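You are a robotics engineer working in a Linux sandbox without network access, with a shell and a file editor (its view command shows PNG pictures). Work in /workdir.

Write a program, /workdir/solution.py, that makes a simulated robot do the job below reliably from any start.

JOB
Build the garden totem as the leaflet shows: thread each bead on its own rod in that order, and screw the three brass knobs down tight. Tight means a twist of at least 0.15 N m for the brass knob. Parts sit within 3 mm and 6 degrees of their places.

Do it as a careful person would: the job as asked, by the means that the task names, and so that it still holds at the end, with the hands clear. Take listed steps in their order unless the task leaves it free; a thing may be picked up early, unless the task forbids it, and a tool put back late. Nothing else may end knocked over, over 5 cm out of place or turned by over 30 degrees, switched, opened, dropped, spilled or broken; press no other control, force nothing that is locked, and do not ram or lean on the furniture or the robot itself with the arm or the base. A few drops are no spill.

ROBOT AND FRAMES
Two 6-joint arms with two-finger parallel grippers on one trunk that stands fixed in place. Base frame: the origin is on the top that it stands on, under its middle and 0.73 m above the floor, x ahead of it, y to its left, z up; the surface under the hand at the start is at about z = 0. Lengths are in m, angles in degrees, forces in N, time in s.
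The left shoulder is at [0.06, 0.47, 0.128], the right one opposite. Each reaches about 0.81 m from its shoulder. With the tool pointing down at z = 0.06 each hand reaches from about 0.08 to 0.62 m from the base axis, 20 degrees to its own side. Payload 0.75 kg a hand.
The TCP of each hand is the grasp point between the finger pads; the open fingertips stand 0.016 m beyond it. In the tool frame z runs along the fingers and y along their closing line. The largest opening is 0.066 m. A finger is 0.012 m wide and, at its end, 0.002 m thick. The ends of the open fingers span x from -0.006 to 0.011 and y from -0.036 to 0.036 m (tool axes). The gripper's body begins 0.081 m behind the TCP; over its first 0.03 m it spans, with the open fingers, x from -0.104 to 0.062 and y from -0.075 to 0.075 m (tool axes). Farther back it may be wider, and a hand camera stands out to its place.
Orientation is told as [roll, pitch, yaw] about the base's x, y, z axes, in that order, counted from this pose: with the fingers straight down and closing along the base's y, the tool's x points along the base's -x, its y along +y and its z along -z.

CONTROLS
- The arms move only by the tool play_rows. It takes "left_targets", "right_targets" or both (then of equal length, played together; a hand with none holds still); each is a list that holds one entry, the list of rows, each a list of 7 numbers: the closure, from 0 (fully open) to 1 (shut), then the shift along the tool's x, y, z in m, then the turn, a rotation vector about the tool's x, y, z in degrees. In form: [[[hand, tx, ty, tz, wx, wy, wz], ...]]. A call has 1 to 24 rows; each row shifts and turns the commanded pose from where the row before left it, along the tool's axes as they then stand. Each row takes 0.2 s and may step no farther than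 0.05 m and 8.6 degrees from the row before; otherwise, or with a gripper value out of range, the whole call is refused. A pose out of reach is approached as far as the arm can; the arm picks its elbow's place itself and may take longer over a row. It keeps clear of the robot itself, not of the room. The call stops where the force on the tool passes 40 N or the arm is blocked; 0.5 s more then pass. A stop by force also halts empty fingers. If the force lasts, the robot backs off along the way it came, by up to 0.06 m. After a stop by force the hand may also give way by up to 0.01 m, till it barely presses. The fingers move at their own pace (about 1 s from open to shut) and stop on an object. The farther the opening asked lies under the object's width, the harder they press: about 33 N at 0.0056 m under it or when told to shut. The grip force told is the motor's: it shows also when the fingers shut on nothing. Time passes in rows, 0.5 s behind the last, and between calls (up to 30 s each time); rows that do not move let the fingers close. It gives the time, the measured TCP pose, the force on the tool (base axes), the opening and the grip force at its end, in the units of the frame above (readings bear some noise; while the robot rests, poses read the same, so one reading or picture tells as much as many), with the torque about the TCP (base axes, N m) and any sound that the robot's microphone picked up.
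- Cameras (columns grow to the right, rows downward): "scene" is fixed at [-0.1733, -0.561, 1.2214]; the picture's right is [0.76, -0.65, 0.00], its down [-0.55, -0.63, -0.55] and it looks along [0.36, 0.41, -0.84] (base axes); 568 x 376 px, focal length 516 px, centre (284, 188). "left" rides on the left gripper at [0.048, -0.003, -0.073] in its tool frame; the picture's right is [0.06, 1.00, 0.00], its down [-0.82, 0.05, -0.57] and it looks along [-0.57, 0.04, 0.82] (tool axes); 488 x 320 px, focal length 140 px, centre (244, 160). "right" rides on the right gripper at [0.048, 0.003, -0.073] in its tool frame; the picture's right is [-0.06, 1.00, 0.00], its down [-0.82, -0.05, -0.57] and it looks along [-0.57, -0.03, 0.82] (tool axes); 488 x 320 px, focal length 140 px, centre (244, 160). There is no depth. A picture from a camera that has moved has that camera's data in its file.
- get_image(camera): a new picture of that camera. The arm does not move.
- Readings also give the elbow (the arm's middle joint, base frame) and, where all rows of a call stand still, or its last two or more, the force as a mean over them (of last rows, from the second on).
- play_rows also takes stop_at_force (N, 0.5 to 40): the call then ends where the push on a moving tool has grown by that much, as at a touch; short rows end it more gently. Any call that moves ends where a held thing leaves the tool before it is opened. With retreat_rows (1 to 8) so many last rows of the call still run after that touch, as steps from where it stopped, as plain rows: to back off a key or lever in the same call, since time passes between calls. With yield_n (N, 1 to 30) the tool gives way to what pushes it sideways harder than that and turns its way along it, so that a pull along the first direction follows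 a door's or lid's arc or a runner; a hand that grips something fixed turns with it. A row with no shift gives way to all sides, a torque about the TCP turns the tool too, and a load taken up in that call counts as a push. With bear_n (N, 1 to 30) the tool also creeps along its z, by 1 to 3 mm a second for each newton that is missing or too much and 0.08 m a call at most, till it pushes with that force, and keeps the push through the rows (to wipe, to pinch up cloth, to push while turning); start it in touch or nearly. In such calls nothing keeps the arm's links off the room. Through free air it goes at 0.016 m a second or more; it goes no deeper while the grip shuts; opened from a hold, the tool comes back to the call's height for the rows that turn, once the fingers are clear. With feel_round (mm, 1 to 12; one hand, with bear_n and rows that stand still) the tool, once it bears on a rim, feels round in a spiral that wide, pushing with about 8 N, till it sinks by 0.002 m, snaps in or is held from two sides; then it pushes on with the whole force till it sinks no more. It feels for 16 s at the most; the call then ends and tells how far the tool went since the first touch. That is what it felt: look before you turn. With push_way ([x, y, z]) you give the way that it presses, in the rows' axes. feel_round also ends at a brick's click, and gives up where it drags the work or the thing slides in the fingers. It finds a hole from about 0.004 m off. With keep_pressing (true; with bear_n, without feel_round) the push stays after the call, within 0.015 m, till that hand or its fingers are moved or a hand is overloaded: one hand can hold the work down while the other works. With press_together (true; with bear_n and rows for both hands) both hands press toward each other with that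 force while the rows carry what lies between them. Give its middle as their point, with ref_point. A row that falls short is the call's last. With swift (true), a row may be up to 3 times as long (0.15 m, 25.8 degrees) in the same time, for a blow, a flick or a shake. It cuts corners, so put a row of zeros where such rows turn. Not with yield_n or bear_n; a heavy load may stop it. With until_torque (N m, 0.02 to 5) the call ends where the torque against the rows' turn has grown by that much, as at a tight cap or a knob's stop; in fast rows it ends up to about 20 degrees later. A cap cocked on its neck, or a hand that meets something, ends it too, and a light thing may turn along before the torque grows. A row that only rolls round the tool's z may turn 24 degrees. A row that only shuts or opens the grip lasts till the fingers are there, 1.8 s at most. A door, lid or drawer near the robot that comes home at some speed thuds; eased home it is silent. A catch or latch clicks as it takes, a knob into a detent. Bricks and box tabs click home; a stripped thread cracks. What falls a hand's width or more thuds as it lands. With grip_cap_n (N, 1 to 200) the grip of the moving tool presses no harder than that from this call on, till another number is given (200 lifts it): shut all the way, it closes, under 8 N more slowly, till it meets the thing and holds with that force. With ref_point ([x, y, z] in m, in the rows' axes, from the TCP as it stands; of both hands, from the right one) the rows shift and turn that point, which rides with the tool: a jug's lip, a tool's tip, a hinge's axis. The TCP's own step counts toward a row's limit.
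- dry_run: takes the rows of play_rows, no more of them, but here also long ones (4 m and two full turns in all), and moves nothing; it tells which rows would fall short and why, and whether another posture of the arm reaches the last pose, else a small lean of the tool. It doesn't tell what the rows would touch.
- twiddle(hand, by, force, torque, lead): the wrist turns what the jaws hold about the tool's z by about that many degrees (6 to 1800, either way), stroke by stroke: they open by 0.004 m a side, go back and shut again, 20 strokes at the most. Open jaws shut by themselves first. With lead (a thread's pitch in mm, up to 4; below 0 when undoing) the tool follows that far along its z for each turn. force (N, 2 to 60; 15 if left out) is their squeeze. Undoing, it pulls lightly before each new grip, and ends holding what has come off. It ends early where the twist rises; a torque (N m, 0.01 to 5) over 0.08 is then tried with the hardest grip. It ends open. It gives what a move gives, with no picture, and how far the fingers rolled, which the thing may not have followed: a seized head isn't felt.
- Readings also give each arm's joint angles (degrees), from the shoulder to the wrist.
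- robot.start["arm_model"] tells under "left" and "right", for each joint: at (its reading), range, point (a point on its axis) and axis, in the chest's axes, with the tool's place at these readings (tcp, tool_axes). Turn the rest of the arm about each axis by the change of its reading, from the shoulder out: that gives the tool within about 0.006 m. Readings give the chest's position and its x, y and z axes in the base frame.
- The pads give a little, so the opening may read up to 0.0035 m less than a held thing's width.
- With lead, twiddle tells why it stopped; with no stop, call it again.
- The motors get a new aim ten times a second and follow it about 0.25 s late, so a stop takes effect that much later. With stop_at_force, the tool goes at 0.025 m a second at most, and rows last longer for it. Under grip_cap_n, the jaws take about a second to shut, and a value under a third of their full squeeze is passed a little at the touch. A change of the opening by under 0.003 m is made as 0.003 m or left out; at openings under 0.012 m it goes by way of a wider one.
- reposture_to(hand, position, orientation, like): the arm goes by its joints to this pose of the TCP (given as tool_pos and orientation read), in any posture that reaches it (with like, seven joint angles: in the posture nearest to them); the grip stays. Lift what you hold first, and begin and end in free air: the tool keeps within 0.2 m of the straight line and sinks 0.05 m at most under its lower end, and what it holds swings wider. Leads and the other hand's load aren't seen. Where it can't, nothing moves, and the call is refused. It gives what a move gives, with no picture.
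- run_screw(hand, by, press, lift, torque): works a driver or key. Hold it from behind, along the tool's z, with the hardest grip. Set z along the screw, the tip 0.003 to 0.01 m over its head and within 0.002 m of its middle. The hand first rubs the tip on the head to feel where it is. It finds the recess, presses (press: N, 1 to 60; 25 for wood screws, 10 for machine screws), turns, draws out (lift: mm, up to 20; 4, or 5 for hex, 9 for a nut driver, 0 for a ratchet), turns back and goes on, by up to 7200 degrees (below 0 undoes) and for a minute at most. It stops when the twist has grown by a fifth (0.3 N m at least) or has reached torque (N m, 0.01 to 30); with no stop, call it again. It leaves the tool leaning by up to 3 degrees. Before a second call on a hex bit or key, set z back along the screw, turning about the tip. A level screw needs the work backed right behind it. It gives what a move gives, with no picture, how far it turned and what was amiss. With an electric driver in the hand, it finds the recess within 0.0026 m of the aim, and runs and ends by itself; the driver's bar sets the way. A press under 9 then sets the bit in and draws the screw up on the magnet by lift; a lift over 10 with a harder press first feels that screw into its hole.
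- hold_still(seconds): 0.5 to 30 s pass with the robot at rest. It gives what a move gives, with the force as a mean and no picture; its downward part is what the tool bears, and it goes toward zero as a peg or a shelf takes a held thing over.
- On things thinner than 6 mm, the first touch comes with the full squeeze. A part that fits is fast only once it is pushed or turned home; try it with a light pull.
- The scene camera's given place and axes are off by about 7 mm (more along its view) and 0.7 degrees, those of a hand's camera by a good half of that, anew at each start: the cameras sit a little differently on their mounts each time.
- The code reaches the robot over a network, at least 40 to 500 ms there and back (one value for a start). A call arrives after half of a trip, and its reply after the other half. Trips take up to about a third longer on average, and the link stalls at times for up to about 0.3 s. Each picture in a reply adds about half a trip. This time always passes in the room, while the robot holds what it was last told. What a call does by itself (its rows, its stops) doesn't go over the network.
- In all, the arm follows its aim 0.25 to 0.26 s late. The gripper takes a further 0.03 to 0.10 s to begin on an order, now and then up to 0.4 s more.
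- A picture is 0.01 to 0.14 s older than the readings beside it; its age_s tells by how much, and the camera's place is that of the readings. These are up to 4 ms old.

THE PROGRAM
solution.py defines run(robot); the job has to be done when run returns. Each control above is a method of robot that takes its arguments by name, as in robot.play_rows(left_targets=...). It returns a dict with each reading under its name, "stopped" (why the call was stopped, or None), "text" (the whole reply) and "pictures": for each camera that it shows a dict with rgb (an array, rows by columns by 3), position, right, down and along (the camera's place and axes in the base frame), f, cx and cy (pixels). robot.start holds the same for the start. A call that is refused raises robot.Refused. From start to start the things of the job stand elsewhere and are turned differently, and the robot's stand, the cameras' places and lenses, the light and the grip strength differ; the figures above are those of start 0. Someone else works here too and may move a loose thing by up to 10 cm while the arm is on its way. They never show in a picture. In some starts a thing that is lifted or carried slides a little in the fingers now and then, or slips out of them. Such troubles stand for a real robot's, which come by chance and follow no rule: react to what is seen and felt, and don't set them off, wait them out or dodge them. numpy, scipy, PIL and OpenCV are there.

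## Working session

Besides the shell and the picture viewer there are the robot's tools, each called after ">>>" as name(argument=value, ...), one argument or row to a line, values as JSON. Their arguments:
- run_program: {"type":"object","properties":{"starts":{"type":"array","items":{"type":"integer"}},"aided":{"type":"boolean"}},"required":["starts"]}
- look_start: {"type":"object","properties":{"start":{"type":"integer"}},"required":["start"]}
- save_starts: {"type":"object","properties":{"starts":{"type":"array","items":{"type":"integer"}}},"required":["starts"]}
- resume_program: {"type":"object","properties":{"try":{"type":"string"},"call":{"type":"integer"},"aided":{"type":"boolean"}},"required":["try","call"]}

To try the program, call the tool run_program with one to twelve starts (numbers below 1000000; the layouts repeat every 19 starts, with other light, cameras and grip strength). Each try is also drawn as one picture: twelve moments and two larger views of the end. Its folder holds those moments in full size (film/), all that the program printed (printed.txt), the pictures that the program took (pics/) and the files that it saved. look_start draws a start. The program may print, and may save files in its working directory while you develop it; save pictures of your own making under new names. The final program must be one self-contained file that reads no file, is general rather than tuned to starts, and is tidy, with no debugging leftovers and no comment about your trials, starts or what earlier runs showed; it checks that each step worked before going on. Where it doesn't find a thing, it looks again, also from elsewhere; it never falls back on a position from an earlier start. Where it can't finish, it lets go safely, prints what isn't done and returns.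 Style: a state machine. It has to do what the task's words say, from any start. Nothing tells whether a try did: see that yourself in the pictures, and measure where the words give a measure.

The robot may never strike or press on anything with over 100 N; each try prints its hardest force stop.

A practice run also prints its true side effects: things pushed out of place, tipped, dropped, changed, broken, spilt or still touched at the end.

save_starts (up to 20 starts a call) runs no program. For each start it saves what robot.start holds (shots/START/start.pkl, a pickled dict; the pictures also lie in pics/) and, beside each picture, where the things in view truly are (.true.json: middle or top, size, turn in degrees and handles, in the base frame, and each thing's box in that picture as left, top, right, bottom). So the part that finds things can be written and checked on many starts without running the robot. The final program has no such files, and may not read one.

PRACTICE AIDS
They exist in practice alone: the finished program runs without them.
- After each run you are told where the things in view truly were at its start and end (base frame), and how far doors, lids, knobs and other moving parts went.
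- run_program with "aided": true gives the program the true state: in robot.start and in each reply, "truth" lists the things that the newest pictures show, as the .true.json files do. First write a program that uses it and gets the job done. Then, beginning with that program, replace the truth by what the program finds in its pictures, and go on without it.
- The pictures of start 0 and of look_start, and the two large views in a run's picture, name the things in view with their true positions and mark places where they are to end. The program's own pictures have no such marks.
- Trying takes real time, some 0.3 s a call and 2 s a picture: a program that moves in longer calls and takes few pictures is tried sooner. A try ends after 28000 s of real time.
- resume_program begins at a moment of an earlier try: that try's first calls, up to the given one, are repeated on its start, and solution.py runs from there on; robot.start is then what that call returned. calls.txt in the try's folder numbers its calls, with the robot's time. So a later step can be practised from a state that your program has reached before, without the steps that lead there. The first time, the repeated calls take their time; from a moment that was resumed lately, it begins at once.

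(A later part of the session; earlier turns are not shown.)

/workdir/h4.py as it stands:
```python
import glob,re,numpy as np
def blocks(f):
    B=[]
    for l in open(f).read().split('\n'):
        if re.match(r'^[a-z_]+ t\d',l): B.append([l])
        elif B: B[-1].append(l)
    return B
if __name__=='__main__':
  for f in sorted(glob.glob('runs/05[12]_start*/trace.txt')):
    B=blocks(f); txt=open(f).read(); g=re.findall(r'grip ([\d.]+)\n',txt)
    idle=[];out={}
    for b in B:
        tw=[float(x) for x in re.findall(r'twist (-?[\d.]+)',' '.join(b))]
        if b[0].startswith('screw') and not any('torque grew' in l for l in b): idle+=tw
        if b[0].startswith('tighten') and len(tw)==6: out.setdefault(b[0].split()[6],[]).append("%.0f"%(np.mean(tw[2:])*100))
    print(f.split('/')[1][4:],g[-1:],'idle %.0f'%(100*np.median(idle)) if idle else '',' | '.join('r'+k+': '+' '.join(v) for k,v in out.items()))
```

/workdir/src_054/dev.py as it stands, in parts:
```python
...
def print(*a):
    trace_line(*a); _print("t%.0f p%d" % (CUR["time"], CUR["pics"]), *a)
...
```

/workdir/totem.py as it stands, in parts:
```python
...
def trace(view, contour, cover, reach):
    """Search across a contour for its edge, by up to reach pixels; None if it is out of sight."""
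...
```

>>> run_program(
  starts=[88,89,90,91,92,93,94,95],
)

```text
start 88: the program ran to its end; ended at 2063 s after 852 calls; force stops 0; side effects: none; picture: runs/054_start88/film.png
truly, at the start (base frame, m): totem base middle [0.31, 0.065, 0.101], turned -90.0 degrees; disc bead middle [0.306, 0.425, 0.021], turned -30.0 degrees; round bead middle [0.179, -0.263, 0.014], turned 78.0 degrees; tapered bead middle [0.241, -0.338, 0.012], turned 43.0 degrees; disc bead middle [0.438, 0.389, 0.021], turned 13.0 degrees; barrel bead middle [0.18, 0.249, 0.013], turned -55.0 degrees; barrel bead middle [0.263, 0.342, 0.025], turned 169.0 degrees; disc bead middle [0.44, -0.105, 0.021], turned 90.0 degrees; round bead middle [0.299, -0.126, 0.026], turned -75.0 degrees; tapered bead middle [0.219, 0.408, 0.024], turned 70.0 degrees; disc bead middle [0.374, -0.181, 0.021], turned -5.0 degrees; round bead middle [0.458, -0.306, 0.026], turned 68.0 degrees; round bead middle [0.35, 0.303, 0.026], turned 158.0 degrees; disc bead middle [0.35, 0.235, 0.021], turned 90.0 degrees; tapered bead middle [0.339, -0.252, 0.024], turned 17.0 degrees; barrel bead middle [0.458, -0.228, 0.025], turned 24.0 degrees
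truly, at the end (base frame, m): totem base middle [0.314, 0.07, 0.101], turned -87.0 degrees; disc bead middle [0.31, 0.15, 0.05], turned -52.0 degrees; round bead middle [0.31, 0.15, 0.073], turned -34.0 degrees; tapered bead middle [0.31, 0.151, 0.098], turned 165.0 degrees; disc bead middle [0.31, 0.15, 0.118], turned -29.0 degrees; barrel bead middle [0.31, 0.15, 0.14], turned -65.0 degrees; barrel bead middle [0.314, 0.071, 0.055], turned 159.0 degrees; disc bead middle [0.313, 0.07, 0.076], turned 113.0 degrees; round bead middle [0.314, 0.07, 0.099], turned -54.0 degrees; tapered bead middle [0.313, 0.07, 0.124], turned -21.0 degrees; disc bead middle [0.313, 0.07, 0.144], turned 19.0 degrees; round bead middle [0.314, 0.07, 0.167], turned 101.0 degrees; round bead middle [0.317, -0.009, 0.056], turned 82.0 degrees; disc bead middle [0.317, -0.01, 0.078], turned 50.0 degrees; tapered bead middle [0.317, -0.01, 0.098], turned 40.0 degrees; barrel bead middle [0.317, -0.01, 0.123], turned 70.0 degrees
t1082 p95     ! 1081.6 [] stopped in row 4 (left hand): it sank and bears again, or is held from two sides; the commanded pose is now th
t2062 p155 END t2062 c854 p155 cpu54 {0, 1, 2} [6, 7, 6] grip 33.0

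start 89: the program ran to its end; ended at 1948 s after 1040 calls; force stops 0; side effects: none; picture: runs/054_start89/film.png
truly, at the start (base frame, m): totem base middle [0.26, -0.023, 0.1], turned 29.0 degrees; disc bead middle [0.35, 0.349, 0.021], turned 90.0 degrees; round bead middle [0.298, -0.362, 0.026], turned -165.0 degrees; tapered bead middle [0.285, -0.298, 0.024], turned -100.0 degrees; disc bead middle [0.464, 0.325, 0.021], turned 44.0 degrees; barrel bead middle [0.22, 0.112, 0.025], turned 70.0 degrees; barrel bead middle [0.251, 0.274, 0.025], turned -126.0 degrees; disc bead middle [0.458, -0.086, 0.021], turned -48.0 degrees; round bead middle [0.26, -0.155, 0.026], turned 90.0 degrees; tapered bead middle [0.26, 0.349, 0.024], turned 90.0 degrees; disc bead middle [0.486, -0.241, 0.021], turned -107.0 degrees; round bead middle [0.321, -0.225, 0.026], turned -124.0 degrees; round bead middle [0.35, 0.267, 0.026], turned 90.0 degrees; disc bead middle [0.35, 0.185, 0.021], turned 90.0 degrees; tapered bead middle [0.421, -0.328, 0.024], turned -177.0 degrees; barrel bead middle [0.348, -0.284, 0.025], turned 32.0 degrees
truly, at the end (base frame, m): totem base middle [0.226, -0.012, 0.1], turned 31.0 degrees; disc bead middle [0.158, -0.053, 0.047], turned 5.0 degrees; round bead middle [0.157, -0.052, 0.07], turned -148.0 degrees; tapered bead middle [0.156, -0.052, 0.095], turned -50.0 degrees; disc bead middle [0.156, -0.052, 0.115], turned -49.0 degrees; barrel bead middle [0.155, -0.052, 0.137], turned 27.0 degrees; disc bead middle [0.226, -0.011, 0.075], turned -23.0 degrees; round bead middle [0.225, -0.012, 0.097], turned 158.0 degrees; tapered bead middle [0.224, -0.011, 0.123], turned 122.0 degrees; disc bead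 middle [0.224, -0.011, 0.143], turned -62.0 degrees; round bead middle [0.223, -0.011, 0.165], turned -36.0 degrees; disc bead middle [0.294, 0.029, 0.079], turned -5.0 degrees; tapered bead middle [0.294, 0.029, 0.099], turned -146.0 degrees; barrel bead middle [0.293, 0.029, 0.123], turned 34.0 degrees; tapered bead middle [0.292, 0.029, 0.147], turned 177.0 degrees; brass knob middle [0.155, -0.053, 0.16], turned 144.0 degrees
t1200 p108     ! 1200.3 [] stopped in row 1 (right hand): the held thing left the tool; the commanded pose is now the measured one
t1204 p109 regrip: the knob does not show on its rod
t1227 p110 verify: a pose was out of reach
t1229 p110 recover: a pose was out of reach
t1234 p111 verify: a pose was out of reach
t1242 p112 verify: a pose was out of reach
t1250 p113 verify: a pose was out of reach
t1258 p114 verify: a pose was out of reach
t1265 p115 verify: a pose was out of reach
t1272 p116 verify: a pose was out of reach
t1281 p117 verify: a pose was out of reach
t1288 p118 verify: a pose was out of reach
t1296 p119 verify: a pose was out of reach
t1304 p120 verify: a pose was out of reach
t1312 p121 verify: a pose was out of reach
t1320 p122 verify: a pose was out of reach
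t1322 p122 recover: a pose was out of reach
t1327 p123 verify: a pose was out of reach
t1335 p124 verify: a pose was out of reach
t1343 p125 verify: a pose was out of reach
t1351 p126 verify: a pose was out of reach
t1359 p127 verify: a pose was out of reach
t1608 p144     ! 1608.4 [] stopped in row 1 (left hand): the held thing left the tool; the commanded pose is now the measured one
t1612 p145 regrip: the knob does not show on its rod
t1917 p169     ! 1917.2 [] stopped in row 1 (right hand): the held thing left the tool; the commanded pose is now the measured one
t1948 p170 Not done: rod 1 from the left has a knob that is not known to be tight.
t1948 p170 END t1948 c1042 p170 cpu51 {1, 2} [6, 7, 6] grip 25.6

start 90: the program ran to its end; ended at 2050 s after 981 calls; force stops 0; side effects: none; picture: runs/054_start90/film.png
truly, at the start (base frame, m): totem base middle [0.31, 0.065, 0.101], turned -90.0 degrees; disc bead middle [0.349, 0.415, 0.021], turned -148.0 degrees; round bead middle [0.169, -0.208, 0.014], turned 30.0 degrees; tapered bead middle [0.191, -0.294, 0.014], turned -124.0 degrees; disc bead middle [0.44, 0.317, 0.021], turned 90.0 degrees; barrel bead middle [0.211, 0.318, 0.025], turned -71.0 degrees; barrel bead middle [0.26, 0.317, 0.025], turned 90.0 degrees; disc bead middle [0.432, -0.097, 0.021], turned 113.0 degrees; tapered bead middle [0.255, 0.416, 0.024], turned 178.0 degrees; disc bead middle [0.44, -0.187, 0.021], turned 90.0 degrees; round bead middle [0.274, -0.094, 0.026], turned 66.0 degrees; round bead middle [0.35, 0.317, 0.026], turned 90.0 degrees; disc bead middle [0.35, 0.235, 0.021], turned 90.0 degrees; tapered bead middle [0.313, -0.181, 0.024], turned 50.0 degrees; barrel bead middle [0.393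, -0.284, 0.025], turned -175.0 degrees; tapered bead middle [0.449, 0.248, 0.024], turned 176.0 degrees
truly, at the end (base frame, m): totem base middle [0.33, 0.068, 0.101], turned -99.0 degrees; disc bead middle [0.343, 0.147, 0.05], turned 165.0 degrees; round bead middle [0.343, 0.146, 0.073], turned -63.0 degrees; tapered bead middle [0.343, 0.147, 0.098], turned 143.0 degrees; disc bead middle [0.343, 0.147, 0.118], turned 67.0 degrees; barrel bead middle [0.343, 0.147, 0.14], turned -78.0 degrees; disc bead middle [0.331, 0.067, 0.076], turned 114.0 degrees; round bead middle [0.331, 0.067, 0.099], turned -103.0 degrees; tapered bead middle [0.331, 0.067, 0.124], turned 174.0 degrees; disc bead middle [0.331, 0.068, 0.144], turned 93.0 degrees; round bead middle [0.331, 0.067, 0.167], turned 15.0 degrees; round bead middle [0.318, -0.012, 0.056], turned 67.0 degrees; disc bead middle [0.318, -0.011, 0.078], turned 41.0 degrees; tapered bead middle [0.318, -0.012, 0.098], turned 13.0 degrees; barrel bead middle [0.318, -0.011, 0.123], turned -158.0 degrees; tapered bead middle [0.318, -0.011, 0.147], turned 58.0 degrees
t523 p54     ! 522.6 [] stopped in row 4 (right hand): it sank and bears again, or is held from two sides; the commanded pose is now t
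t523 p54 thread: the bead does not go on the rod
t617 p63     ! 616.6 [] stopped in row 9 (right hand): the held thing left the tool; the commanded pose is now the measured one
t617 p63 grasp: stopped in row 9 (right hand): the held thing left the tool; the commanded pose is now the measured one
t780 p84     ! 779.9 [] stopped in row 11 (left hand): the held thing left the tool; the commanded pose is now the measured one
t780 p84 grasp: stopped in row 11 (left hand): the held thing left the tool; the commanded pose is now the measured one
t1337 p136 regrip: the knob does not show on its rod
t2050 p184 END t2050 c983 p184 cpu55 {0, 1, 2} [6, 7, 6] grip 26.8

start 91: the program ran to its end; ended at 2304 s after 1066 calls; force stops 0; side effects: none; picture: runs/054_start91/film.png
truly, at the start (base frame, m): totem base middle [0.256, -0.04, 0.1], turned 146.0 degrees; disc bead middle [0.35, 0.349, 0.021], turned 90.0 degrees; round bead middle [0.25, -0.416, 0.014], turned -116.0 degrees; tapered bead middle [0.237, -0.244, 0.024], turned -49.0 degrees; disc bead middle [0.476, 0.361, 0.021], turned 34.0 degrees; barrel bead middle [0.168, 0.17, 0.013], turned 4.0 degrees; barrel bead middle [0.26, 0.267, 0.025], turned 90.0 degrees; disc bead middle [0.496, -0.143, 0.018], turned -179.0 degrees; round bead middle [0.334, -0.36, 0.026], turned 27.0 degrees; tapered bead middle [0.247, 0.375, 0.024], turned 157.0 degrees; disc bead middle [0.498, -0.318, 0.017], turned 51.0 degrees; round bead middle [0.344, -0.294, 0.026], turned 173.0 degrees; round bead middle [0.314, 0.276, 0.026], turned -21.0 degrees; disc bead middle [0.389, 0.267, 0.021], turned 138.0 degrees; tapered bead middle [0.342, -0.176, 0.024], turned 178.0 degrees; barrel bead middle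 [0.42, -0.355, 0.025], turned -39.0 degrees
truly, at the end (base frame, m): totem base middle [0.26, -0.041, 0.1], turned 147.0 degrees; disc bead middle [0.328, -0.083, 0.051], turned 32.0 degrees; round bead middle [0.328, -0.084, 0.073], turned -157.0 degrees; tapered bead middle [0.328, -0.084, 0.099], turned -65.0 degrees; disc bead middle [0.327, -0.084, 0.119], turned -54.0 degrees; barrel bead middle [0.327, -0.084, 0.14], turned -10.0 degrees; barrel bead middle [0.261, -0.041, 0.054], turned 42.0 degrees; disc bead middle [0.261, -0.041, 0.075], turned -133.0 degrees; round bead middle [0.26, -0.041, 0.098], turned 18.0 degrees; tapered bead middle [0.259, -0.041, 0.123], turned -107.0 degrees; disc bead middle [0.259, -0.041, 0.143], turned 90.0 degrees; round bead middle [0.258, -0.041, 0.166], turned -162.0 degrees; round bead middle [0.194, 0.003, 0.054], turned -63.0 degrees; disc bead middle [0.194, 0.003, 0.076], turned 134.0 degrees; tapered bead middle [0.193, 0.003, 0.096], turned -137.0 degrees; barrel bead middle [0.193, 0.003, 0.121], turned 49.0 degrees
t1064 p103 catch_thread: the knob has not caught the thread
t1101 p106 catch_thread: the knob has not caught the thread
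t1137 p109 catch_thread: the knob has not caught the thread
t1590 p138     ! 1590.5 [] stopped in row 9 (right hand): the held thing left the tool; the commanded pose is now the measured one
t1590 p138 grasp: stopped in row 9 (right hand): the held thing left the tool; the commanded pose is now the measured one
t2304 p185 END t2304 c1068 p185 cpu75 {0, 1, 2} [6, 7, 6] grip 26.9

start 92: the program ran to its end; ended at 3944 s after 1887 calls; force stops 0; side effects: none; picture: runs/054_start92/film.png
truly, at the start (base frame, m): totem base middle [0.31, 0.015, 0.101], turned -90.0 degrees; disc bead middle [0.316, 0.366, 0.021], turned 66.0 degrees; round bead middle [0.25, -0.351, 0.026], turned -105.0 degrees; tapered bead middle [0.295, -0.263, 0.024], turned 178.0 degrees; disc bead middle [0.478, 0.262, 0.021], turned -25.0 degrees; barrel bead middle [0.211, 0.279, 0.025], turned 18.0 degrees; barrel bead middle [0.26, 0.267, 0.025], turned 90.0 degrees; disc bead middle [0.466, -0.076, 0.021], turned 136.0 degrees; round bead middle [0.286, -0.178, 0.026], turned 170.0 degrees; tapered bead middle [0.216, 0.349, 0.024], turned 119.0 degrees; disc bead middle [0.48, -0.326, 0.021], turned 166.0 degrees; round bead middle [0.351, -0.268, 0.026], turned -165.0 degrees; round bead middle [0.315, 0.295, 0.026], turned -168.0 degrees; disc bead middle [0.427, 0.352, 0.021], turned 27.0 degrees; tapered bead middle [0.35, -0.155, 0.024], turned 90.0 degrees; barrel bead middle [0.396, -0.35, 0.025], turned 21.0 degrees
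truly, at the end (base frame, m): totem base middle [0.414, 0.061, 0.101], turned -76.0 degrees; disc bead middle [0.394, 0.139, 0.05], turned 86.0 degrees; round bead middle [0.394, 0.139, 0.073], turned 34.0 degrees; tapered bead middle [0.395, 0.139, 0.098], turned -147.0 degrees; disc bead middle [0.395, 0.139, 0.118], turned -106.0 degrees; barrel bead middle [0.395, 0.139, 0.14], turned 15.0 degrees; barrel bead middle [0.414, 0.061, 0.055], turned 120.0 degrees; disc bead middle [0.414, 0.061, 0.077], turned 179.0 degrees; round bead middle [0.415, 0.061, 0.099], turned -153.0 degrees; tapered bead middle [0.415, 0.061, 0.125], turned -19.0 degrees; disc bead middle [0.415, 0.061, 0.145], turned -108.0 degrees; round bead middle [0.415, 0.061, 0.167], turned -130.0 degrees; round bead middle [0.434, -0.016, 0.056], turned 176.0 degrees; disc bead middle [0.434, -0.016, 0.079], turned 21.0 degrees; tapered bead middle [0.434, -0.016, 0.099], turned -162.0 degrees; barrel bead middle [0.434, -0.016, 0.123], turned 74.0 degrees
row 1 (left hand): the held thing left the tool; the commanded pose is now the measured one
t1785 p156     ! 1784.8 [] stopped in row 1 (left hand): the held thing left the tool; the commanded pose is now the measured one
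t1789 p157 regrip: the knob does not show on its rod
t1824 p159     ! 1823.7 [] stopped in row 3 (left hand): the held thing left the tool; the commanded pose is now the measured one
t1840 p160     ! 1839.6 [] stopped in row 2 (left hand): the held thing left the tool; the commanded pose is now the measured one
t1840 p160 regrip: the knob is not in the hand as it should be
t1888 p164 regrip: the knob does not show on its rod
t1919 p166     ! 1919.2 [] stopped in row 6 (left hand): the held thing left the tool; the commanded pose is now the measured one
t1934 p167     ! 1933.8 [] stopped in row 3 (left hand): the held thing left the tool; the commanded pose is now the measured one
t2092 p181     ! 2092.2 [] stopped in row 4 (left hand): the held thing left the tool; the commanded pose is now the measured one
t2142 p185 regrip: the knob does not get tight
t2204 p189     ! 2204.4 [] stopped in row 1 (left hand): the held thing left the tool; the commanded pose is now the measured one
t2210 p190 regrip: the knob does not show on its rod
t2579 p228     ! 2579.1 [] stopped in row 10 (right hand): the held thing left the tool; the commanded pose is now the measured one
t2579 p228 grasp: stopped in row 10 (right hand): the held thing left the tool; the commanded pose is now the measured one
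t2615 p231     ! 2614.6 [] stopped in row 9 (right hand): the held thing left the tool; the commanded pose is now the measured one
t2615 p231 grasp: stopped in row 9 (right hand): the held thing left the tool; the commanded pose is now the measured one
t3117 p289     ! 3117.4 [] stopped in row 11 (left hand): the held thing left the tool; the commanded pose is now the measured one
t3117 p289 grasp: stopped in row 11 (left hand): the held thing left the tool; the commanded pose is now the measured one
t3506 p332     ! 3505.9 [] stopped in row 11 (right hand): the held thing left the tool; the commanded pose is now the measured one
t3506 p332 grasp: stopped in row 11 (right hand): the held thing left the tool; the commanded pose is now the measured one
t3944 p392 Not done: rod 2 from the left lacks all from the brass knob on.
t3944 p392 Not done: rod 3 from the left lacks all from the brass knob on.
t3944 p392 END t3944 c1889 p392 cpu205 {0} [6, 6, 5] grip 32.1

start 93: the program ran to its end; ended at 1969 s after 869 calls; force stops 0; side effects: none; picture: runs/054_start93/film.png
truly, at the start (base frame, m): totem base middle [0.282, 0.09, 0.1], turned -167.0 degrees; disc bead middle [0.35, 0.399, 0.021], turned 90.0 degrees; round bead middle [0.184, -0.321, 0.014], turned -106.0 degrees; tapered bead middle [0.188, -0.254, 0.012], turned -150.0 degrees; disc bead middle [0.428, 0.376, 0.021], turned 56.0 degrees; barrel bead middle [0.168, 0.242, 0.013], turned -108.0 degrees; barrel bead middle [0.245, 0.284, 0.025], turned -19.0 degrees; disc bead middle [0.44, -0.105, 0.021], turned 90.0 degrees; round bead middle [0.26, -0.105, 0.026], turned 90.0 degrees; tapered bead middle [0.271, 0.426, 0.024], turned -4.0 degrees; disc bead middle [0.425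, -0.222, 0.021], turned -6.0 degrees; round bead middle [0.344, -0.239, 0.026], turned -43.0 degrees; round bead middle [0.34, 0.333, 0.026], turned 131.0 degrees; disc bead middle [0.302, 0.217, 0.021], turned -13.0 degrees; tapered bead middle [0.34, -0.122, 0.024], turned -10.0 degrees; barrel bead middle [0.384, -0.309, 0.025], turned -57.0 degrees
truly, at the end (base frame, m): totem base middle [0.28, 0.097, 0.1], turned -168.0 degrees; disc bead middle [0.358, 0.113, 0.05], turned 32.0 degrees; round bead middle [0.359, 0.113, 0.073], turned 151.0 degrees; tapered bead middle [0.358, 0.114, 0.098], turned 132.0 degrees; disc bead middle [0.358, 0.114, 0.118], turned 25.0 degrees; barrel bead middle [0.357, 0.113, 0.14], turned -108.0 degrees; disc bead middle [0.28, 0.097, 0.075], turned 85.0 degrees; disc bead middle [0.279, 0.096, 0.143], turned 11.0 degrees; round bead middle [0.279, 0.096, 0.166], turned 62.0 degrees; disc bead middle [0.201, 0.08, 0.076], turned -62.0 degrees; tapered bead middle [0.202, 0.08, 0.096], turned 42.0 degrees; tapered bead middle [0.201, 0.08, 0.145], turned -33.0 degrees; brass knob middle [0.279, 0.097, 0.19], turned -161.0 degrees; brass knob middle [0.357, 0.113, 0.164], turned 155.0 degrees; brass knob middle [0.201, 0.08, 0.167], turned -110.0 degrees; blue t-shirt middle [0.328, -0.526, 0.032], its own corners (two of the hem, then the upper outer ends) [[0.249, -0.53, 0.001], [0.321, -0.522, 0.001], [0.377, -0.624, 0.001], [0.273, -0.449, 0.001]], the middle of its top edge [0.412, -0.548, 0.005], 20% lying open
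t348 p41     ! 348.3 [] stopped in row 4 (right hand): it sank and bears again, or is held from two sides; the commanded pose is now t
t1005 p96     ! 1004.6 ['heard: thud'] stopped in row 11 (right hand): the held thing left the tool; the commanded pose is now the measured one
t1005 p96 aim: stopped in row 11 (right hand): the held thing left the tool; the commanded pose is now the measured one
t1640 p149     ! 1640.2 [] stopped in row 19 (left hand): the held thing left the tool; the commanded pose is now the measured one
t1640 p149 put_down: stopped in row 19 (left hand): the held thing left the tool; the commanded pose is now the measured one
t1969 p177 END t1969 c871 p177 cpu57 {0, 1, 2} [6, 7, 6] grip 33.7

start 94: the program ran to its end; ended at 1907 s after 856 calls; force stops 0; side effects: none; picture: runs/054_start94/film.png
truly, at the start (base frame, m): totem base middle [0.27, 0.015, 0.101], turned 105.0 degrees; disc bead middle [0.35, 0.349, 0.021], turned 90.0 degrees; round bead middle [0.238, -0.302, 0.026], turned 174.0 degrees; tapered bead middle [0.18, -0.363, 0.012], turned -27.0 degrees; disc bead middle [0.497, 0.314, 0.018], turned 48.0 degrees; barrel bead middle [0.187, 0.292, 0.013], turned 179.0 degrees; barrel bead middle [0.26, 0.267, 0.025], turned 90.0 degrees; disc bead middle [0.477, -0.16, 0.021], turned -177.0 degrees; round bead middle [0.269, -0.205, 0.026], turned -110.0 degrees; tapered bead middle [0.26, 0.349, 0.024], turned 90.0 degrees; disc bead middle [0.337, -0.36, 0.021], turned -7.0 degrees; round bead middle [0.373, -0.221, 0.026], turned -64.0 degrees; round bead middle [0.35, 0.267, 0.026], turned 90.0 degrees; disc bead middle [0.35, 0.185, 0.021], turned 90.0 degrees; tapered bead middle [0.35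, -0.155, 0.024], turned 90.0 degrees; barrel bead middle [0.435, -0.346, 0.025], turned 159.0 degrees
truly, at the end (base frame, m): totem base middle [0.278, 0.013, 0.101], turned 103.0 degrees; disc bead middle [0.297, -0.065, 0.05], turned 69.0 degrees; round bead middle [0.296, -0.066, 0.073], turned -170.0 degrees; tapered bead middle [0.296, -0.065, 0.098], turned -59.0 degrees; disc bead middle [0.296, -0.065, 0.118], turned 10.0 degrees; barrel bead middle [0.296, -0.065, 0.14], turned -81.0 degrees; barrel bead middle [0.279, 0.014, 0.055], turned 23.0 degrees; disc bead middle [0.279, 0.013, 0.076], turned -109.0 degrees; disc bead middle [0.279, 0.013, 0.144], turned 130.0 degrees; round bead middle [0.279, 0.013, 0.167], turned 17.0 degrees; disc bead middle [0.26, 0.091, 0.078], turned 109.0 degrees; tapered bead middle [0.26, 0.092, 0.098], turned 70.0 degrees; barrel bead middle [0.26, 0.092, 0.123], turned -160.0 degrees; tapered bead middle [0.26, 0.092, 0.147], turned -123.0 degrees; brass knob middle [0.296, -0.065, 0.164], turned -24.0 degrees; brass knob middle [0.261, 0.091, 0.17], turned 118.0 degrees
t662 p67     ! 661.7 [] stopped in row 4 (left hand): it sank and bears again, or is held from two sides; the commanded pose is now th
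t1907 p164 END t1907 c858 p164 cpu58 {0, 1, 2} [6, 7, 6] grip 33.5

start 95: the program ran to its end; ended at 1985 s after 927 calls; force stops 0; side effects: none; picture: runs/054_start95/film.png
truly, at the start (base frame, m): totem base middle [0.285, 0.023, 0.101], turned 35.0 degrees; disc bead middle [0.35, 0.349, 0.021], turned 90.0 degrees; round bead middle [0.237, -0.252, 0.026], turned -128.0 degrees; tapered bead middle [0.237, -0.386, 0.012], turned 77.0 degrees; disc bead middle [0.469, 0.267, 0.021], turned 86.0 degrees; barrel bead middle [0.193, 0.289, 0.018], turned -10.0 degrees; barrel bead middle [0.284, 0.233, 0.025], turned -95.0 degrees; disc bead middle [0.478, -0.151, 0.021], turned 4.0 degrees; round bead middle [0.295, -0.173, 0.026], turned -3.0 degrees; tapered bead middle [0.255, 0.302, 0.024], turned -101.0 degrees; disc bead middle [0.496, -0.241, 0.018], turned -74.0 degrees; round bead middle [0.421, -0.35, 0.026], turned -24.0 degrees; round bead middle [0.35, 0.267, 0.026], turned 90.0 degrees; disc bead middle [0.442, 0.386, 0.021], turned 93.0 degrees; tapered bead middle [0.343, -0.327, 0.024], turned -17.0 degrees; barrel bead middle [0.418, -0.297, 0.025], turned -87.0 degrees
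truly, at the end (base frame, m): totem base middle [0.28, 0.026, 0.101], turned 31.0 degrees; disc bead middle [0.213, -0.015, 0.05], turned 35.0 degrees; round bead middle [0.212, -0.016, 0.073], turned -101.0 degrees; tapered bead middle [0.212, -0.016, 0.098], turned -141.0 degrees; disc bead middle [0.212, -0.016, 0.118], turned 43.0 degrees; barrel bead middle [0.212, -0.016, 0.14], turned 98.0 degrees; disc bead middle [0.281, 0.025, 0.076], turned -17.0 degrees; round bead middle [0.28, 0.025, 0.099], turned -5.0 degrees; tapered bead middle [0.281, 0.025, 0.124], turned -69.0 degrees; disc bead middle [0.281, 0.025, 0.144], turned -60.0 degrees; round bead middle [0.281, 0.025, 0.167], turned -20.0 degrees; disc bead middle [0.349, 0.067, 0.078], turned 80.0 degrees; tapered bead middle [0.349, 0.066, 0.098], turned 24.0 degrees; barrel bead middle [0.349, 0.066, 0.123], turned -100.0 degrees; tapered bead middle [0.349, 0.067, 0.147], turned 46.0 degrees; brass knob middle [0.212, -0.016, 0.164], turned 179.0 degrees
t292 p35     ! 292.4 [] stopped in row 4 (right hand): it sank and bears again, or is held from two sides; the commanded pose is now t
t743 p67     ! 742.9 [] stopped in row 4 (right hand): it sank and bears again, or is held from two sides; the commanded pose is now t
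t1000 p87     ! 1000.0 [] stopped in row 4 (right hand): it sank and bears again, or is held from two sides; the commanded pose is now t
t1637 p135     ! 1637.0 [] stopped in row 9 (left hand): the held thing left the tool; the commanded pose is now the measured one
t1637 p135 grasp: stopped in row 9 (left hand): the held thing left the tool; the commanded pose is now the measured one
t1985 p169 END t1985 c929 p169 cpu54 {0, 1, 2} [6, 7, 6] grip 29.7
```

```bash
cd /workdir; ls -l --time-style=full-iso runs/054_start*/printed.txt | awk '{print $7,$9}'; awk '/ t11[6-9][0-9] /{f=1} / t124[0-9] /{f=0} f' runs/054_start89/trace.txt | cut -c1-150 | head -60; echo =========; head -c 1800 runs/054_start92/printed.txt | cut -c1-130
```

```text
23:05:01.336634420 runs/054_start88/printed.txt
23:07:53.284626698 runs/054_start89/printed.txt
23:06:00.028631785 runs/054_start90/printed.txt
23:18:56.608596909 runs/054_start91/printed.txt
23:44:37.052527730 runs/054_start92/printed.txt
23:00:47.832645805 runs/054_start93/printed.txt
22:57:57.260653465 runs/054_start94/printed.txt
23:05:14.300633838 runs/054_start95/printed.txt
tighten t1165 c530 p106 cpu36 rod 0 brass knob #2
     roll 5 -> -146 twist 0.09 gap 24.1
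     roll 5 -> -141 twist 0.10 gap 24.1
     roll 5 -> -137 twist 0.13 gap 24.1
     roll 5 -> -131 twist 0.14 gap 24.1
     roll 5 -> -127 twist 0.13 gap 24.1
     roll 5 -> -121 twist 0.15 gap 24.1
regrip t1171 c537 p106 cpu36 rod 0 brass knob #2
     topmost 0.47 [ 0.3 -2.3 0.5]
     centre [ 0.1 -0.8 -2.4]
tighten t1178 c544 p107 cpu37 rod 0 brass knob #2
     roll 5 -> -91 twist 0.20 gap 24.1
     roll 5 -> -86 twist 0.01 gap 23.4
     roll 5 -> -81 twist 0.12 gap 22.8
     roll 5 -> -76 twist 0.09 gap 21.8
     roll 5 -> -71 twist 0.03 gap 20.5
     roll 5 -> -66 twist 0.11 gap 19.5
regrip t1184 c551 p107 cpu37 rod 0 brass knob #2
     topmost 0.45 [-4.2 0.7 0.6]
     move [-0.3 1.3 0.2]
     move [ 0.3 1.2 -0.8]
     centre [-0.5 -0.4 -0.8]
tighten t1197 c560 p108 cpu37 rod 0 brass knob #2
     roll 5 -> -37 twist 0.14 gap 23.4
     roll 5 -> -31 twist 0.08 gap 23.1
     roll 5 -> -26 twist 0.12 gap 22.4
     roll 5 -> -21 twist 0.03 gap 0.0
    ! 1200.3 [] stopped in row 1 (right hand): the held thing left the tool; the commanded pose is now the measured one
     roll 5 -> -21 twist -0.02 gap 0.0
     roll 5 -> -16 twist 0.02 gap 0.0
regrip t1202 c567 p108 cpu37 rod 0 brass knob #2
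     topmost 0.04 None
regrip: the knob does not show on its rod
recover t1204 c569 p109 cpu37 rod 0 brass knob #2
verify t1208 c571 p109 cpu37 rod 0 brass knob #3
     follow_base True 0.56 [-17.4  5.9 -2.3] [-0.3 -0.7  3.3]
     topmost 0.58 [ 0.2 0. -0.3]
verify: a pose was out of reach
recover t1227 c578 p110 cpu37 rod 0 brass knob #3
recover: a pose was out of reach
verify t1229 c580 p110 cpu37 rod 0 brass knob #4
     follow_base True 0.53 [-0.8 -0. -1.4] [ 0.1 -1.6 -0.2]
     topmost 0.70 [ 0.1 -0.2 -0.6]
verify: a pose was out of reach
recover t1234 c585 p111 cpu37 rod 0 brass knob #4
verify t1237 c587 p111 cpu37 rod 0 brass knob #5
     follow_base True 0.58 [ 0.2 -0.3 -1.7] [ 0.  -1.6 -0.1]
     topmost 0.86 [ 0. -0.1 -0.5]
verify: a pose was out of reach
=========
t635 p62     ! 635.3 [] stopped in row 9 (right hand): the held thing left the tool; the commanded pose is now the measured one
t635 p62 grasp: stopped in row 9 (right hand): the held thing left the tool; the commanded pose is now the measured one
t841 p85     ! 840.8 [] stopped in row 4 (left hand): it sank and bears again, or is held from two sides; the commanded pose is no
t1030 p99     ! 1029.7 [] stopped in row 9 (left hand): the held thing left the tool; the commanded pose is now the measured one
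t1030 p99 grasp: stopped in row 9 (left hand): the held thing left the tool; the commanded pose is now the measured one
t1145 p113     ! 1145.0 [] stopped in row 4 (left hand): it sank and bears again, or is held from two sides; the commanded pose is
t1446 p133     ! 1445.5 [] stopped in row 1 (left hand): the held thing left the tool; the commanded pose is now the measured one
t1487 p136 regrip: the knob does not show on its rod
t1619 p145     ! 1619.1 [] stopped in row 1 (left hand): the held thing left the tool; the commanded pose is now the measured one
t1624 p146 regrip: the knob does not show on its rod
t1673 p149     ! 1673.4 [] stopped in row 1 (left hand): the held thing left the tool; the commanded pose is now the measured one
t1678 p150 regrip: the knob does not show on its rod
t1727 p153 regrip: the knob is not in the hand as it should be
t1731 p153 shift_base: the base cannot be pulled within reach
t1735 p153 shift_base: the base cannot be pulled within reach
t1738 p153 shift_base: the base cannot be pulled within reach
t1742 p153 shift_base: the base cannot be pulled within reach
t1784 p156     ! 1783.5 [] stopped in row 1 (left hand): the held thing left the tool; the commanded pose is now the measured one
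t1785 p156     ! 1784.8 [] stopped in ro
```

```bash
cd /workdir; grep -n "brass knob" runs/054_start92/trace.txt | head -1; awk '/brass knob #1/{f=1} / t1800 | t18[0-9][0-9] /{f=0} f' runs/054_start92/trace.txt | grep -v "^     move\|^screw\|^regrip t\|^tighten" | cut -c1-120 | awk '/roll 5 /{printf "%s/%s ", $6,$8; next} {print}' | head -120
```

```text
463:examine t1196 c510 p118 cpu36 rod 0 brass knob #1
examine t1196 c510 p118 cpu36 rod 0 brass knob #1
     recognise True 0.80 [481.4 152.9 21.7] tilt 0
approach t1214 c517 p120 cpu37 rod 0 brass knob #1
     best_plan left cost 0.7 lean 0 slant 0 rod False at [481.4 152.9 21.7] gap 43
     follow_part True 0.83 [ 0.6 0. -0.4] at [482. 152.9 21.3]
grasp t1219 c520 p121 cpu37 rod 0 brass knob #1
     centre [-0.5 1. -3.5]
inspect t1235 c527 p121 cpu37 rod 0 brass knob #1
     fit_load 0.73 [-0.8 0.  3.9] tilt 0 (was [-0.8 0.  6. ] 0) gap 24.5
     best_plan left cost 0.4 lean 0 slant 0 rod True at [310.2 88.8 174.4] gap 34
aim t1235 c528 p122 cpu37 rod 0 brass knob #1
     fit_load 0.69 [-0.8 -0.  4. ] tilt 0 (was [-0.8 0.  3.9] 0) gap 24.5
     follow_base True 0.59 [1.5 0.6 1.2] [-0.   0.2 -0.4]
     follow_rod True 0.43 [-0.4 0.1 -0. ] tip [312.5 90.2 163.4]
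     best_plan left cost 0.4 lean 0 slant 0 rod True at [312.5 90.2 174.4] gap 34
thread t1244 c531 p123 cpu37 rod 0 brass knob #1
     centre [0.5 0.3 5.8]
catch_thread t1253 c535 p123 cpu37 rod 0 brass knob #1
     on_thread True 0.83 [-1.7 1.6 7.5]
     topmost 0.52 [-1.6 1.2 5.7]
     centre [-0.5 0.5 1.1]
     roll 300 -> 150 twist 0.06 gap 23.4
     topmost 0.58 [-0.7 1.  4.9]
     centre [0.7 0.1 2.8]
     roll 300 -> 150 twist 0.07 gap 24.1
     topmost 0.59 [1.3 0.7 4. ]
     centre [-0.3 -0.5 -2.8]
     roll 300 -> 150 twist 0.05 gap 23.4
     topmost 0.54 [6.7 0.3 3.2]
     centre [0.2 0.5 1.2]
     roll 299 -> 149 twist 0.07 gap 24.1
     topmost 0.54 [ 0.8 -0.1 2.3]
     centre [-0.1 0. -3.3]
     roll 300 -> 149 twist 0.05 gap 23.8
     topmost 0.55 [ 0.4 -0.2 1.5]
     centre [-0.1 0.4 1.9]
     roll 300 -> 150 twist 0.06 gap 24.1
     topmost 0.59 [2.1 0.3 0.7]
     centre [-0.6 0.5 3.3]
    ! 1415.5 [] stopped in row 7 (left hand): the torque grew by the amount asked; the commanded pose is now the measure
     roll 300 -> -76 twist -0.09 gap 24.1
     topmost 0.58 [3.2 0.2 0.5]
     centre [-0.4 0.1 1.9]
0.12/24.1 0.14/24.1 0.14/24.1 0.16/24.1 0.17/24.1 0.24/24.1      topmost 0.25 [-3.6 -2.  0.5]
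     centre [-0. -0.5 0.8]
0.11/23.0 0.11/22.7     ! 1445.5 [] stopped in row 1 (left hand): the held thing left the tool; the commanded pose is now the measured one
-0.01/0.0 0.04/0.0 0.03/0.0 0.04/0.0      topmost 0.43 [4.2 1.4 0.6]
     centre [ 0.5 0.1 -3.8]
    ! 1464.2 [] stopped in row 2 (left hand): the torque grew by the amount asked; the commanded pose is now the measure
     roll 298 -> -145 twist -0.20 gap 23.0
     topmost 0.39 [-2.2 4.7 0.3]
     centre [0.2 0.1 0.7]
0.18/24.1 0.25/23.8 0.19/23.8 0.08/23.0 0.10/22.7 0.04/0.0      topmost 0.00 None
regrip: the knob does not show on its rod
recover t1487 c651 p136 cpu38 rod 0 brass knob #1
verify t1491 c653 p136 cpu38 rod 0 brass knob #2
     follow_base False 0.03 [1.5 0.6 1.2] [-0.   0.2 -0.4]
     follow_base True 0.04 [10.3 -5.1 -0.8] [  0.3   0.5 -11.4]
     topmost 0.56 [-0.2 -0.2 -0.3]
     topmost 0.54 [1.7 0.6 0. ]
     centre [-0. -0.2 -1.8]
    ! 1516.4 [] stopped in row 2 (left hand): the torque grew by the amount asked; the commanded pose is now the measure
     roll 299 -> -147 twist -0.18 gap 24.1
     topmost 0.51 [-2.1 0.5 -0.1]
     centre [0.3 0.2 1.8]
0.16/24.1 0.21/24.1 0.25/24.1 0.14/24.1 0.17/24.1 0.28/24.1      topmost 0.46 [ 0.4 1.4 -0. ]
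     centre [0.4 0.1 2.7]
0.17/24.1 0.14/24.1 0.20/24.1 0.18/24.1 0.13/23.8 0.08/23.4      topmost 0.57 [ 2. -1.9 -0.1]
     centre [-0.5 0.1 -0.6]
0.19/24.5 0.16/24.1 0.19/24.1 0.18/24.1 0.20/24.1 0.24/24.1      topmost 0.55 [-1.5 -0.6 -0.1]
     centre [-0.3 0.5 -1.8]
0.22/24.1 0.13/24.1 0.19/24.1 0.27/24.1 0.19/24.1 0.20/23.8      topmost 0.51 [-0.6 1.1 -0. ]
     centre [ 0.1 -0.3 0.6]
0.21/24.1 0.17/24.1 0.18/24.1 0.23/24.1 0.18/24.1 0.14/24.1      topmost 0.45 [ 0.8 1.5 -0. ]
     centre [-0.2 0.3 3. ]
0.15/23.8 0.18/23.8 0.09/23.4 -0.01/22.7 -0.04/11.2     ! 1619.1 [] stopped in row 1 (left hand): the held thing left the tool; the commanded pose is now the measured one
-0.03/0.0      topmost 0.07 None
regrip: the knob does not show on its rod
recover t1624 c746 p146 cpu40 rod 0 brass knob #2
verify t1627 c748 p146 cpu40 rod 0 brass knob #3
     follow_base True 0.75 [ 3.9 -5.8 -0.2] [ 0.4  0.3 -3. ]
     topmost 0.59 [ 0.1 -0.4 3.3]
     topmost 0.58 [ 0. -1.9 3.2]
     centre [-0.3 -0.1 -1.6]
    ! 1654.6 [] stopped in row 2 (left hand): the torque grew by the amount asked; the commanded pose is now the measure
     roll 300 -> -148 twist -0.05 gap 23.4
     topmost 0.38 [-5.6 2.7 3.1]
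     centre [ 0.2 -0.3 0.8]
0.09/23.8 0.21/23.4 0.04/22.7 0.11/22.0     ! 1673.4 [] stopped in row 1 (left hand): the held thing left the tool; the commanded pose is now the measured one
-0.02/0.0 -0.01/0.0      topmost 0.00 None
regrip: the knob does not show on its rod
recover t1678 c778 p150 cpu41 rod 0 brass knob #3
verify t1682 c780 p150 cpu41 rod 0 brass knob #4
     follow_base True 0.68 [32.2 11. -0. ] [0.2 0.3 9.9]
     topmost 0.44 [-2.2 -2.8 7.1]
     topmost 0.47 [ 1.2 -3.5 6.4]
     centre [ 0.4 0.1 -1.1]
    ! 1710.9 [] stopped in row 3 (left hand): the torque grew by the amount asked; the commanded pose is now the measure
     roll 300 -> -144 twist -0.05 gap 4.0
     topmost 0.31 [-1.8 2.  6.5]
     centre [-0.2 -0.4 -0.3]
regrip: the knob is not in the hand as it should be
recover t1727 c805 p153 cpu42 rod 0 brass knob #4
shift_base t1731 c807 p153 cpu42 rod 0 brass knob #4
shift_base: the base cannot be pulled within reach
recover t1731 c807 p153 cpu42 rod 0 brass knob #4
shift_base t1735 c809 p153 cpu42 rod 0 brass knob #4
shift_base: the base cannot be pulled within reach
recover t1735 c809 p153 cpu42 rod 0 brass knob #4
shift_base t1738 c811 p153 cpu42 rod 0 brass knob #4
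shift_base: the base cannot be pulled within reach
recover t1738 c811 p153 cpu43 rod 0 brass knob #4
shift_base t1742 c813 p153 cpu43 rod 0 brass knob #4
shift_base: the base cannot be pulled within reach
recover t1742 c813 p153 cpu43 rod 0 brass knob #4
verify t1746 c815 p153 cpu43 rod 0 brass knob #5
     follow_base True 0.60 [3.6 7.7 0.4] [0.3 0.4 3.8]
     topmost 0.59 [ 0.2 -1.1 2.5]
     topmost 0.56 [ 0.3 -1.8 2.5]
     centre [ 0.3 -0.4 1.6]
```

```bash
cd /workdir; cat > h8.py <<'EOF'
from h4 import *
from collections import Counter
first=Counter();passing=Counter();nxt={}
for f in sorted(glob.glob('runs/05[124]_start*/trace.txt')):
    B=blocks(f)
    for i,b in enumerate(B):
        gp=[float(x) for x in re.findall(r'gap (-?[\d.]+)',' '.join(b))]
        if b[0].startswith('tighten') and len(gp)>=6:
            first[gp[0]]+=1
            if not B[i+1][0].startswith('regrip'):
                passing[min(gp[:6])]+=1
                if min(gp)<23.6: print(f[5:16],gp)
            for a,c in zip(gp,gp[1:6]):
                if a>20: nxt.setdefault(round(a*2)/2,[]).append(c)
print(sorted(first.items()));print(sorted(passing.items()))
for k in sorted(nxt): v=np.array(nxt[k]); print(k,len(v),'lost %.2f'%(v<20).mean(),'shrinks %.2f'%(v<k-0.3).mean())
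EOF
python h8.py; python h4.py >/dev/null; sed -i "s/05\[12\]_start/054_start/" h4.py; python h4.py | cut -c1-230
```

```text
052_start79 [24.0, 24.0, 24.0, 23.8, 23.2, 22.6]
052_start85 [24.1, 24.1, 24.1, 24.1, 23.8, 23.5]
052_start87 [23.9, 24.1, 24.1, 23.7, 23.7, 23.1]
054_start89 [24.4, 24.4, 24.1, 24.1, 24.1, 24.1, 23.4]
054_start90 [24.0, 24.0, 24.0, 24.0, 24.0, 24.0, 23.2]
054_start90 [24.0, 24.0, 24.0, 24.0, 24.0, 24.0, 22.4]
054_start91 [24.4, 24.1, 24.1, 24.1, 24.1, 23.8, 20.5]
[(23.0, 1), (23.3, 1), (23.4, 2), (23.7, 4), (23.8, 11), (23.9, 10), (24.0, 34), (24.1, 93), (24.2, 37), (24.3, 13), (24.4, 23), (24.5, 16)]
[(22.6, 1), (23.1, 1), (23.5, 1), (23.7, 3), (23.8, 10), (23.9, 7), (24.0, 20), (24.1, 28), (24.2, 11), (24.3, 2), (24.4, 1)]
20.5 2 lost 1.00 shrinks 1.00
21.0 1 lost 0.00 shrinks 1.00
21.5 1 lost 0.00 shrinks 1.00
22.0 13 lost 0.38 shrinks 0.92
22.5 16 lost 0.31 shrinks 0.94
23.0 30 lost 0.07 shrinks 0.73
23.5 51 lost 0.00 shrinks 0.45
24.0 884 lost 0.00 shrinks 0.05
24.5 213 lost 0.00 shrinks 0.25
start88 ['33.0'] idle 3 r2: 18 15 | r1: 17
start89 ['25.6'] idle 3 r0: 14 9 4 | r2: 18 17 17 8 16 | r1: 18 8
start90 ['26.8'] idle 3 r0: 15 | r2: 2 19 14 18 11 | r1: 16
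start91 ['26.9'] idle 3 r0: 11 16 15 17 10 4 16 16 11 | r1: 15
start92 ['32.1'] idle 5 r0: 18 2 10 21 15 20 21 18 0 3 5 8 13 4
start93 ['33.7'] idle 4 r1: 19
start94 ['33.5'] idle 4 
start95 ['29.7'] idle 4 r0: 8 15
```

```bash
cd /workdir; grep -n "def \|^class " src/p6_job.py; sed -n '/def __init__/,/def run/p' src/p6_job.py | head -80
```

```text
16:def spoke(count):
21:def fit_held(view, tilt=0.0, freedom=0.0, slide=0.004):
33:def fit_load(view):
53:class Job:
56:    def __init__(self, robot):
69:    def run(self):
82:    def base(self):
86:    def planner(self):
89:    def best_plan(self, task):
94:    def wanted(self, rod):
97:    def turn_of(self, rod):
102:    def go(self, joints):
105:    def use(self, side):
110:    def look_at(self, points, near=None, **wishes):
115:    def nearest_side(self, point):
118:    def holds(self):
122:    def check_load(self, view):
128:    def plan_delivery(self):
136:    def stations(self):
141:    def place(self, kind):
145:    def unplace(self):
151:    def survey(self):
169:    def choose(self):
196:    def search(self):
216:    def examine(self):
229:    def shift_base(self):
257:    def approach(self):
274:    def grasp(self):
291:    def inspect(self):
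297:    def put_down(self):
313:    def above_rod(self):
316:    def aim(self):
330:    def lower(self, point, depth):
337:    def sunk_on_rod(self):
342:    def thread(self):
360:    def release(self):
369:    def verify(self):
400:    def screwing_axes(self):
403:    def roll_limit(self):
406:    def catch_thread(self):
426:    def screw(self):
437:    def grip_knob(self):
451:    def regrip(self):
472:    def retake(self):
481:    def tighten(self):
502:    def recover(self):
514:    def finish(self):
525:    def report(self):
536:def run(robot):
    def __init__(self, robot):
        self.robot = robot
        self.arms = {side: Arm(robot, side) for side in SIDES}
        self.arm = self.arms["left"]          # the arm at work; the other one is parked
        self.scene = self.rod = self.part = self.plan = None
        self.attempts, self.tight = Counter(), set()
        self.unproved = set()                 # rods whose topmost part has yet to be seen on them
        self.screwed = set()                  # rods whose knob is well on its thread
        self.shunned, self.blind = [], []     # grasps and views that failed for the present part
        self.tours = self.pulls = self.tries = self.strokes = 0
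        self.rise, self.seated = 0.0, False   # how high the knob at work is, and if it has stopped
        self.idle_twists = {side: [0.03] for side in SIDES}

    def run(self):
```

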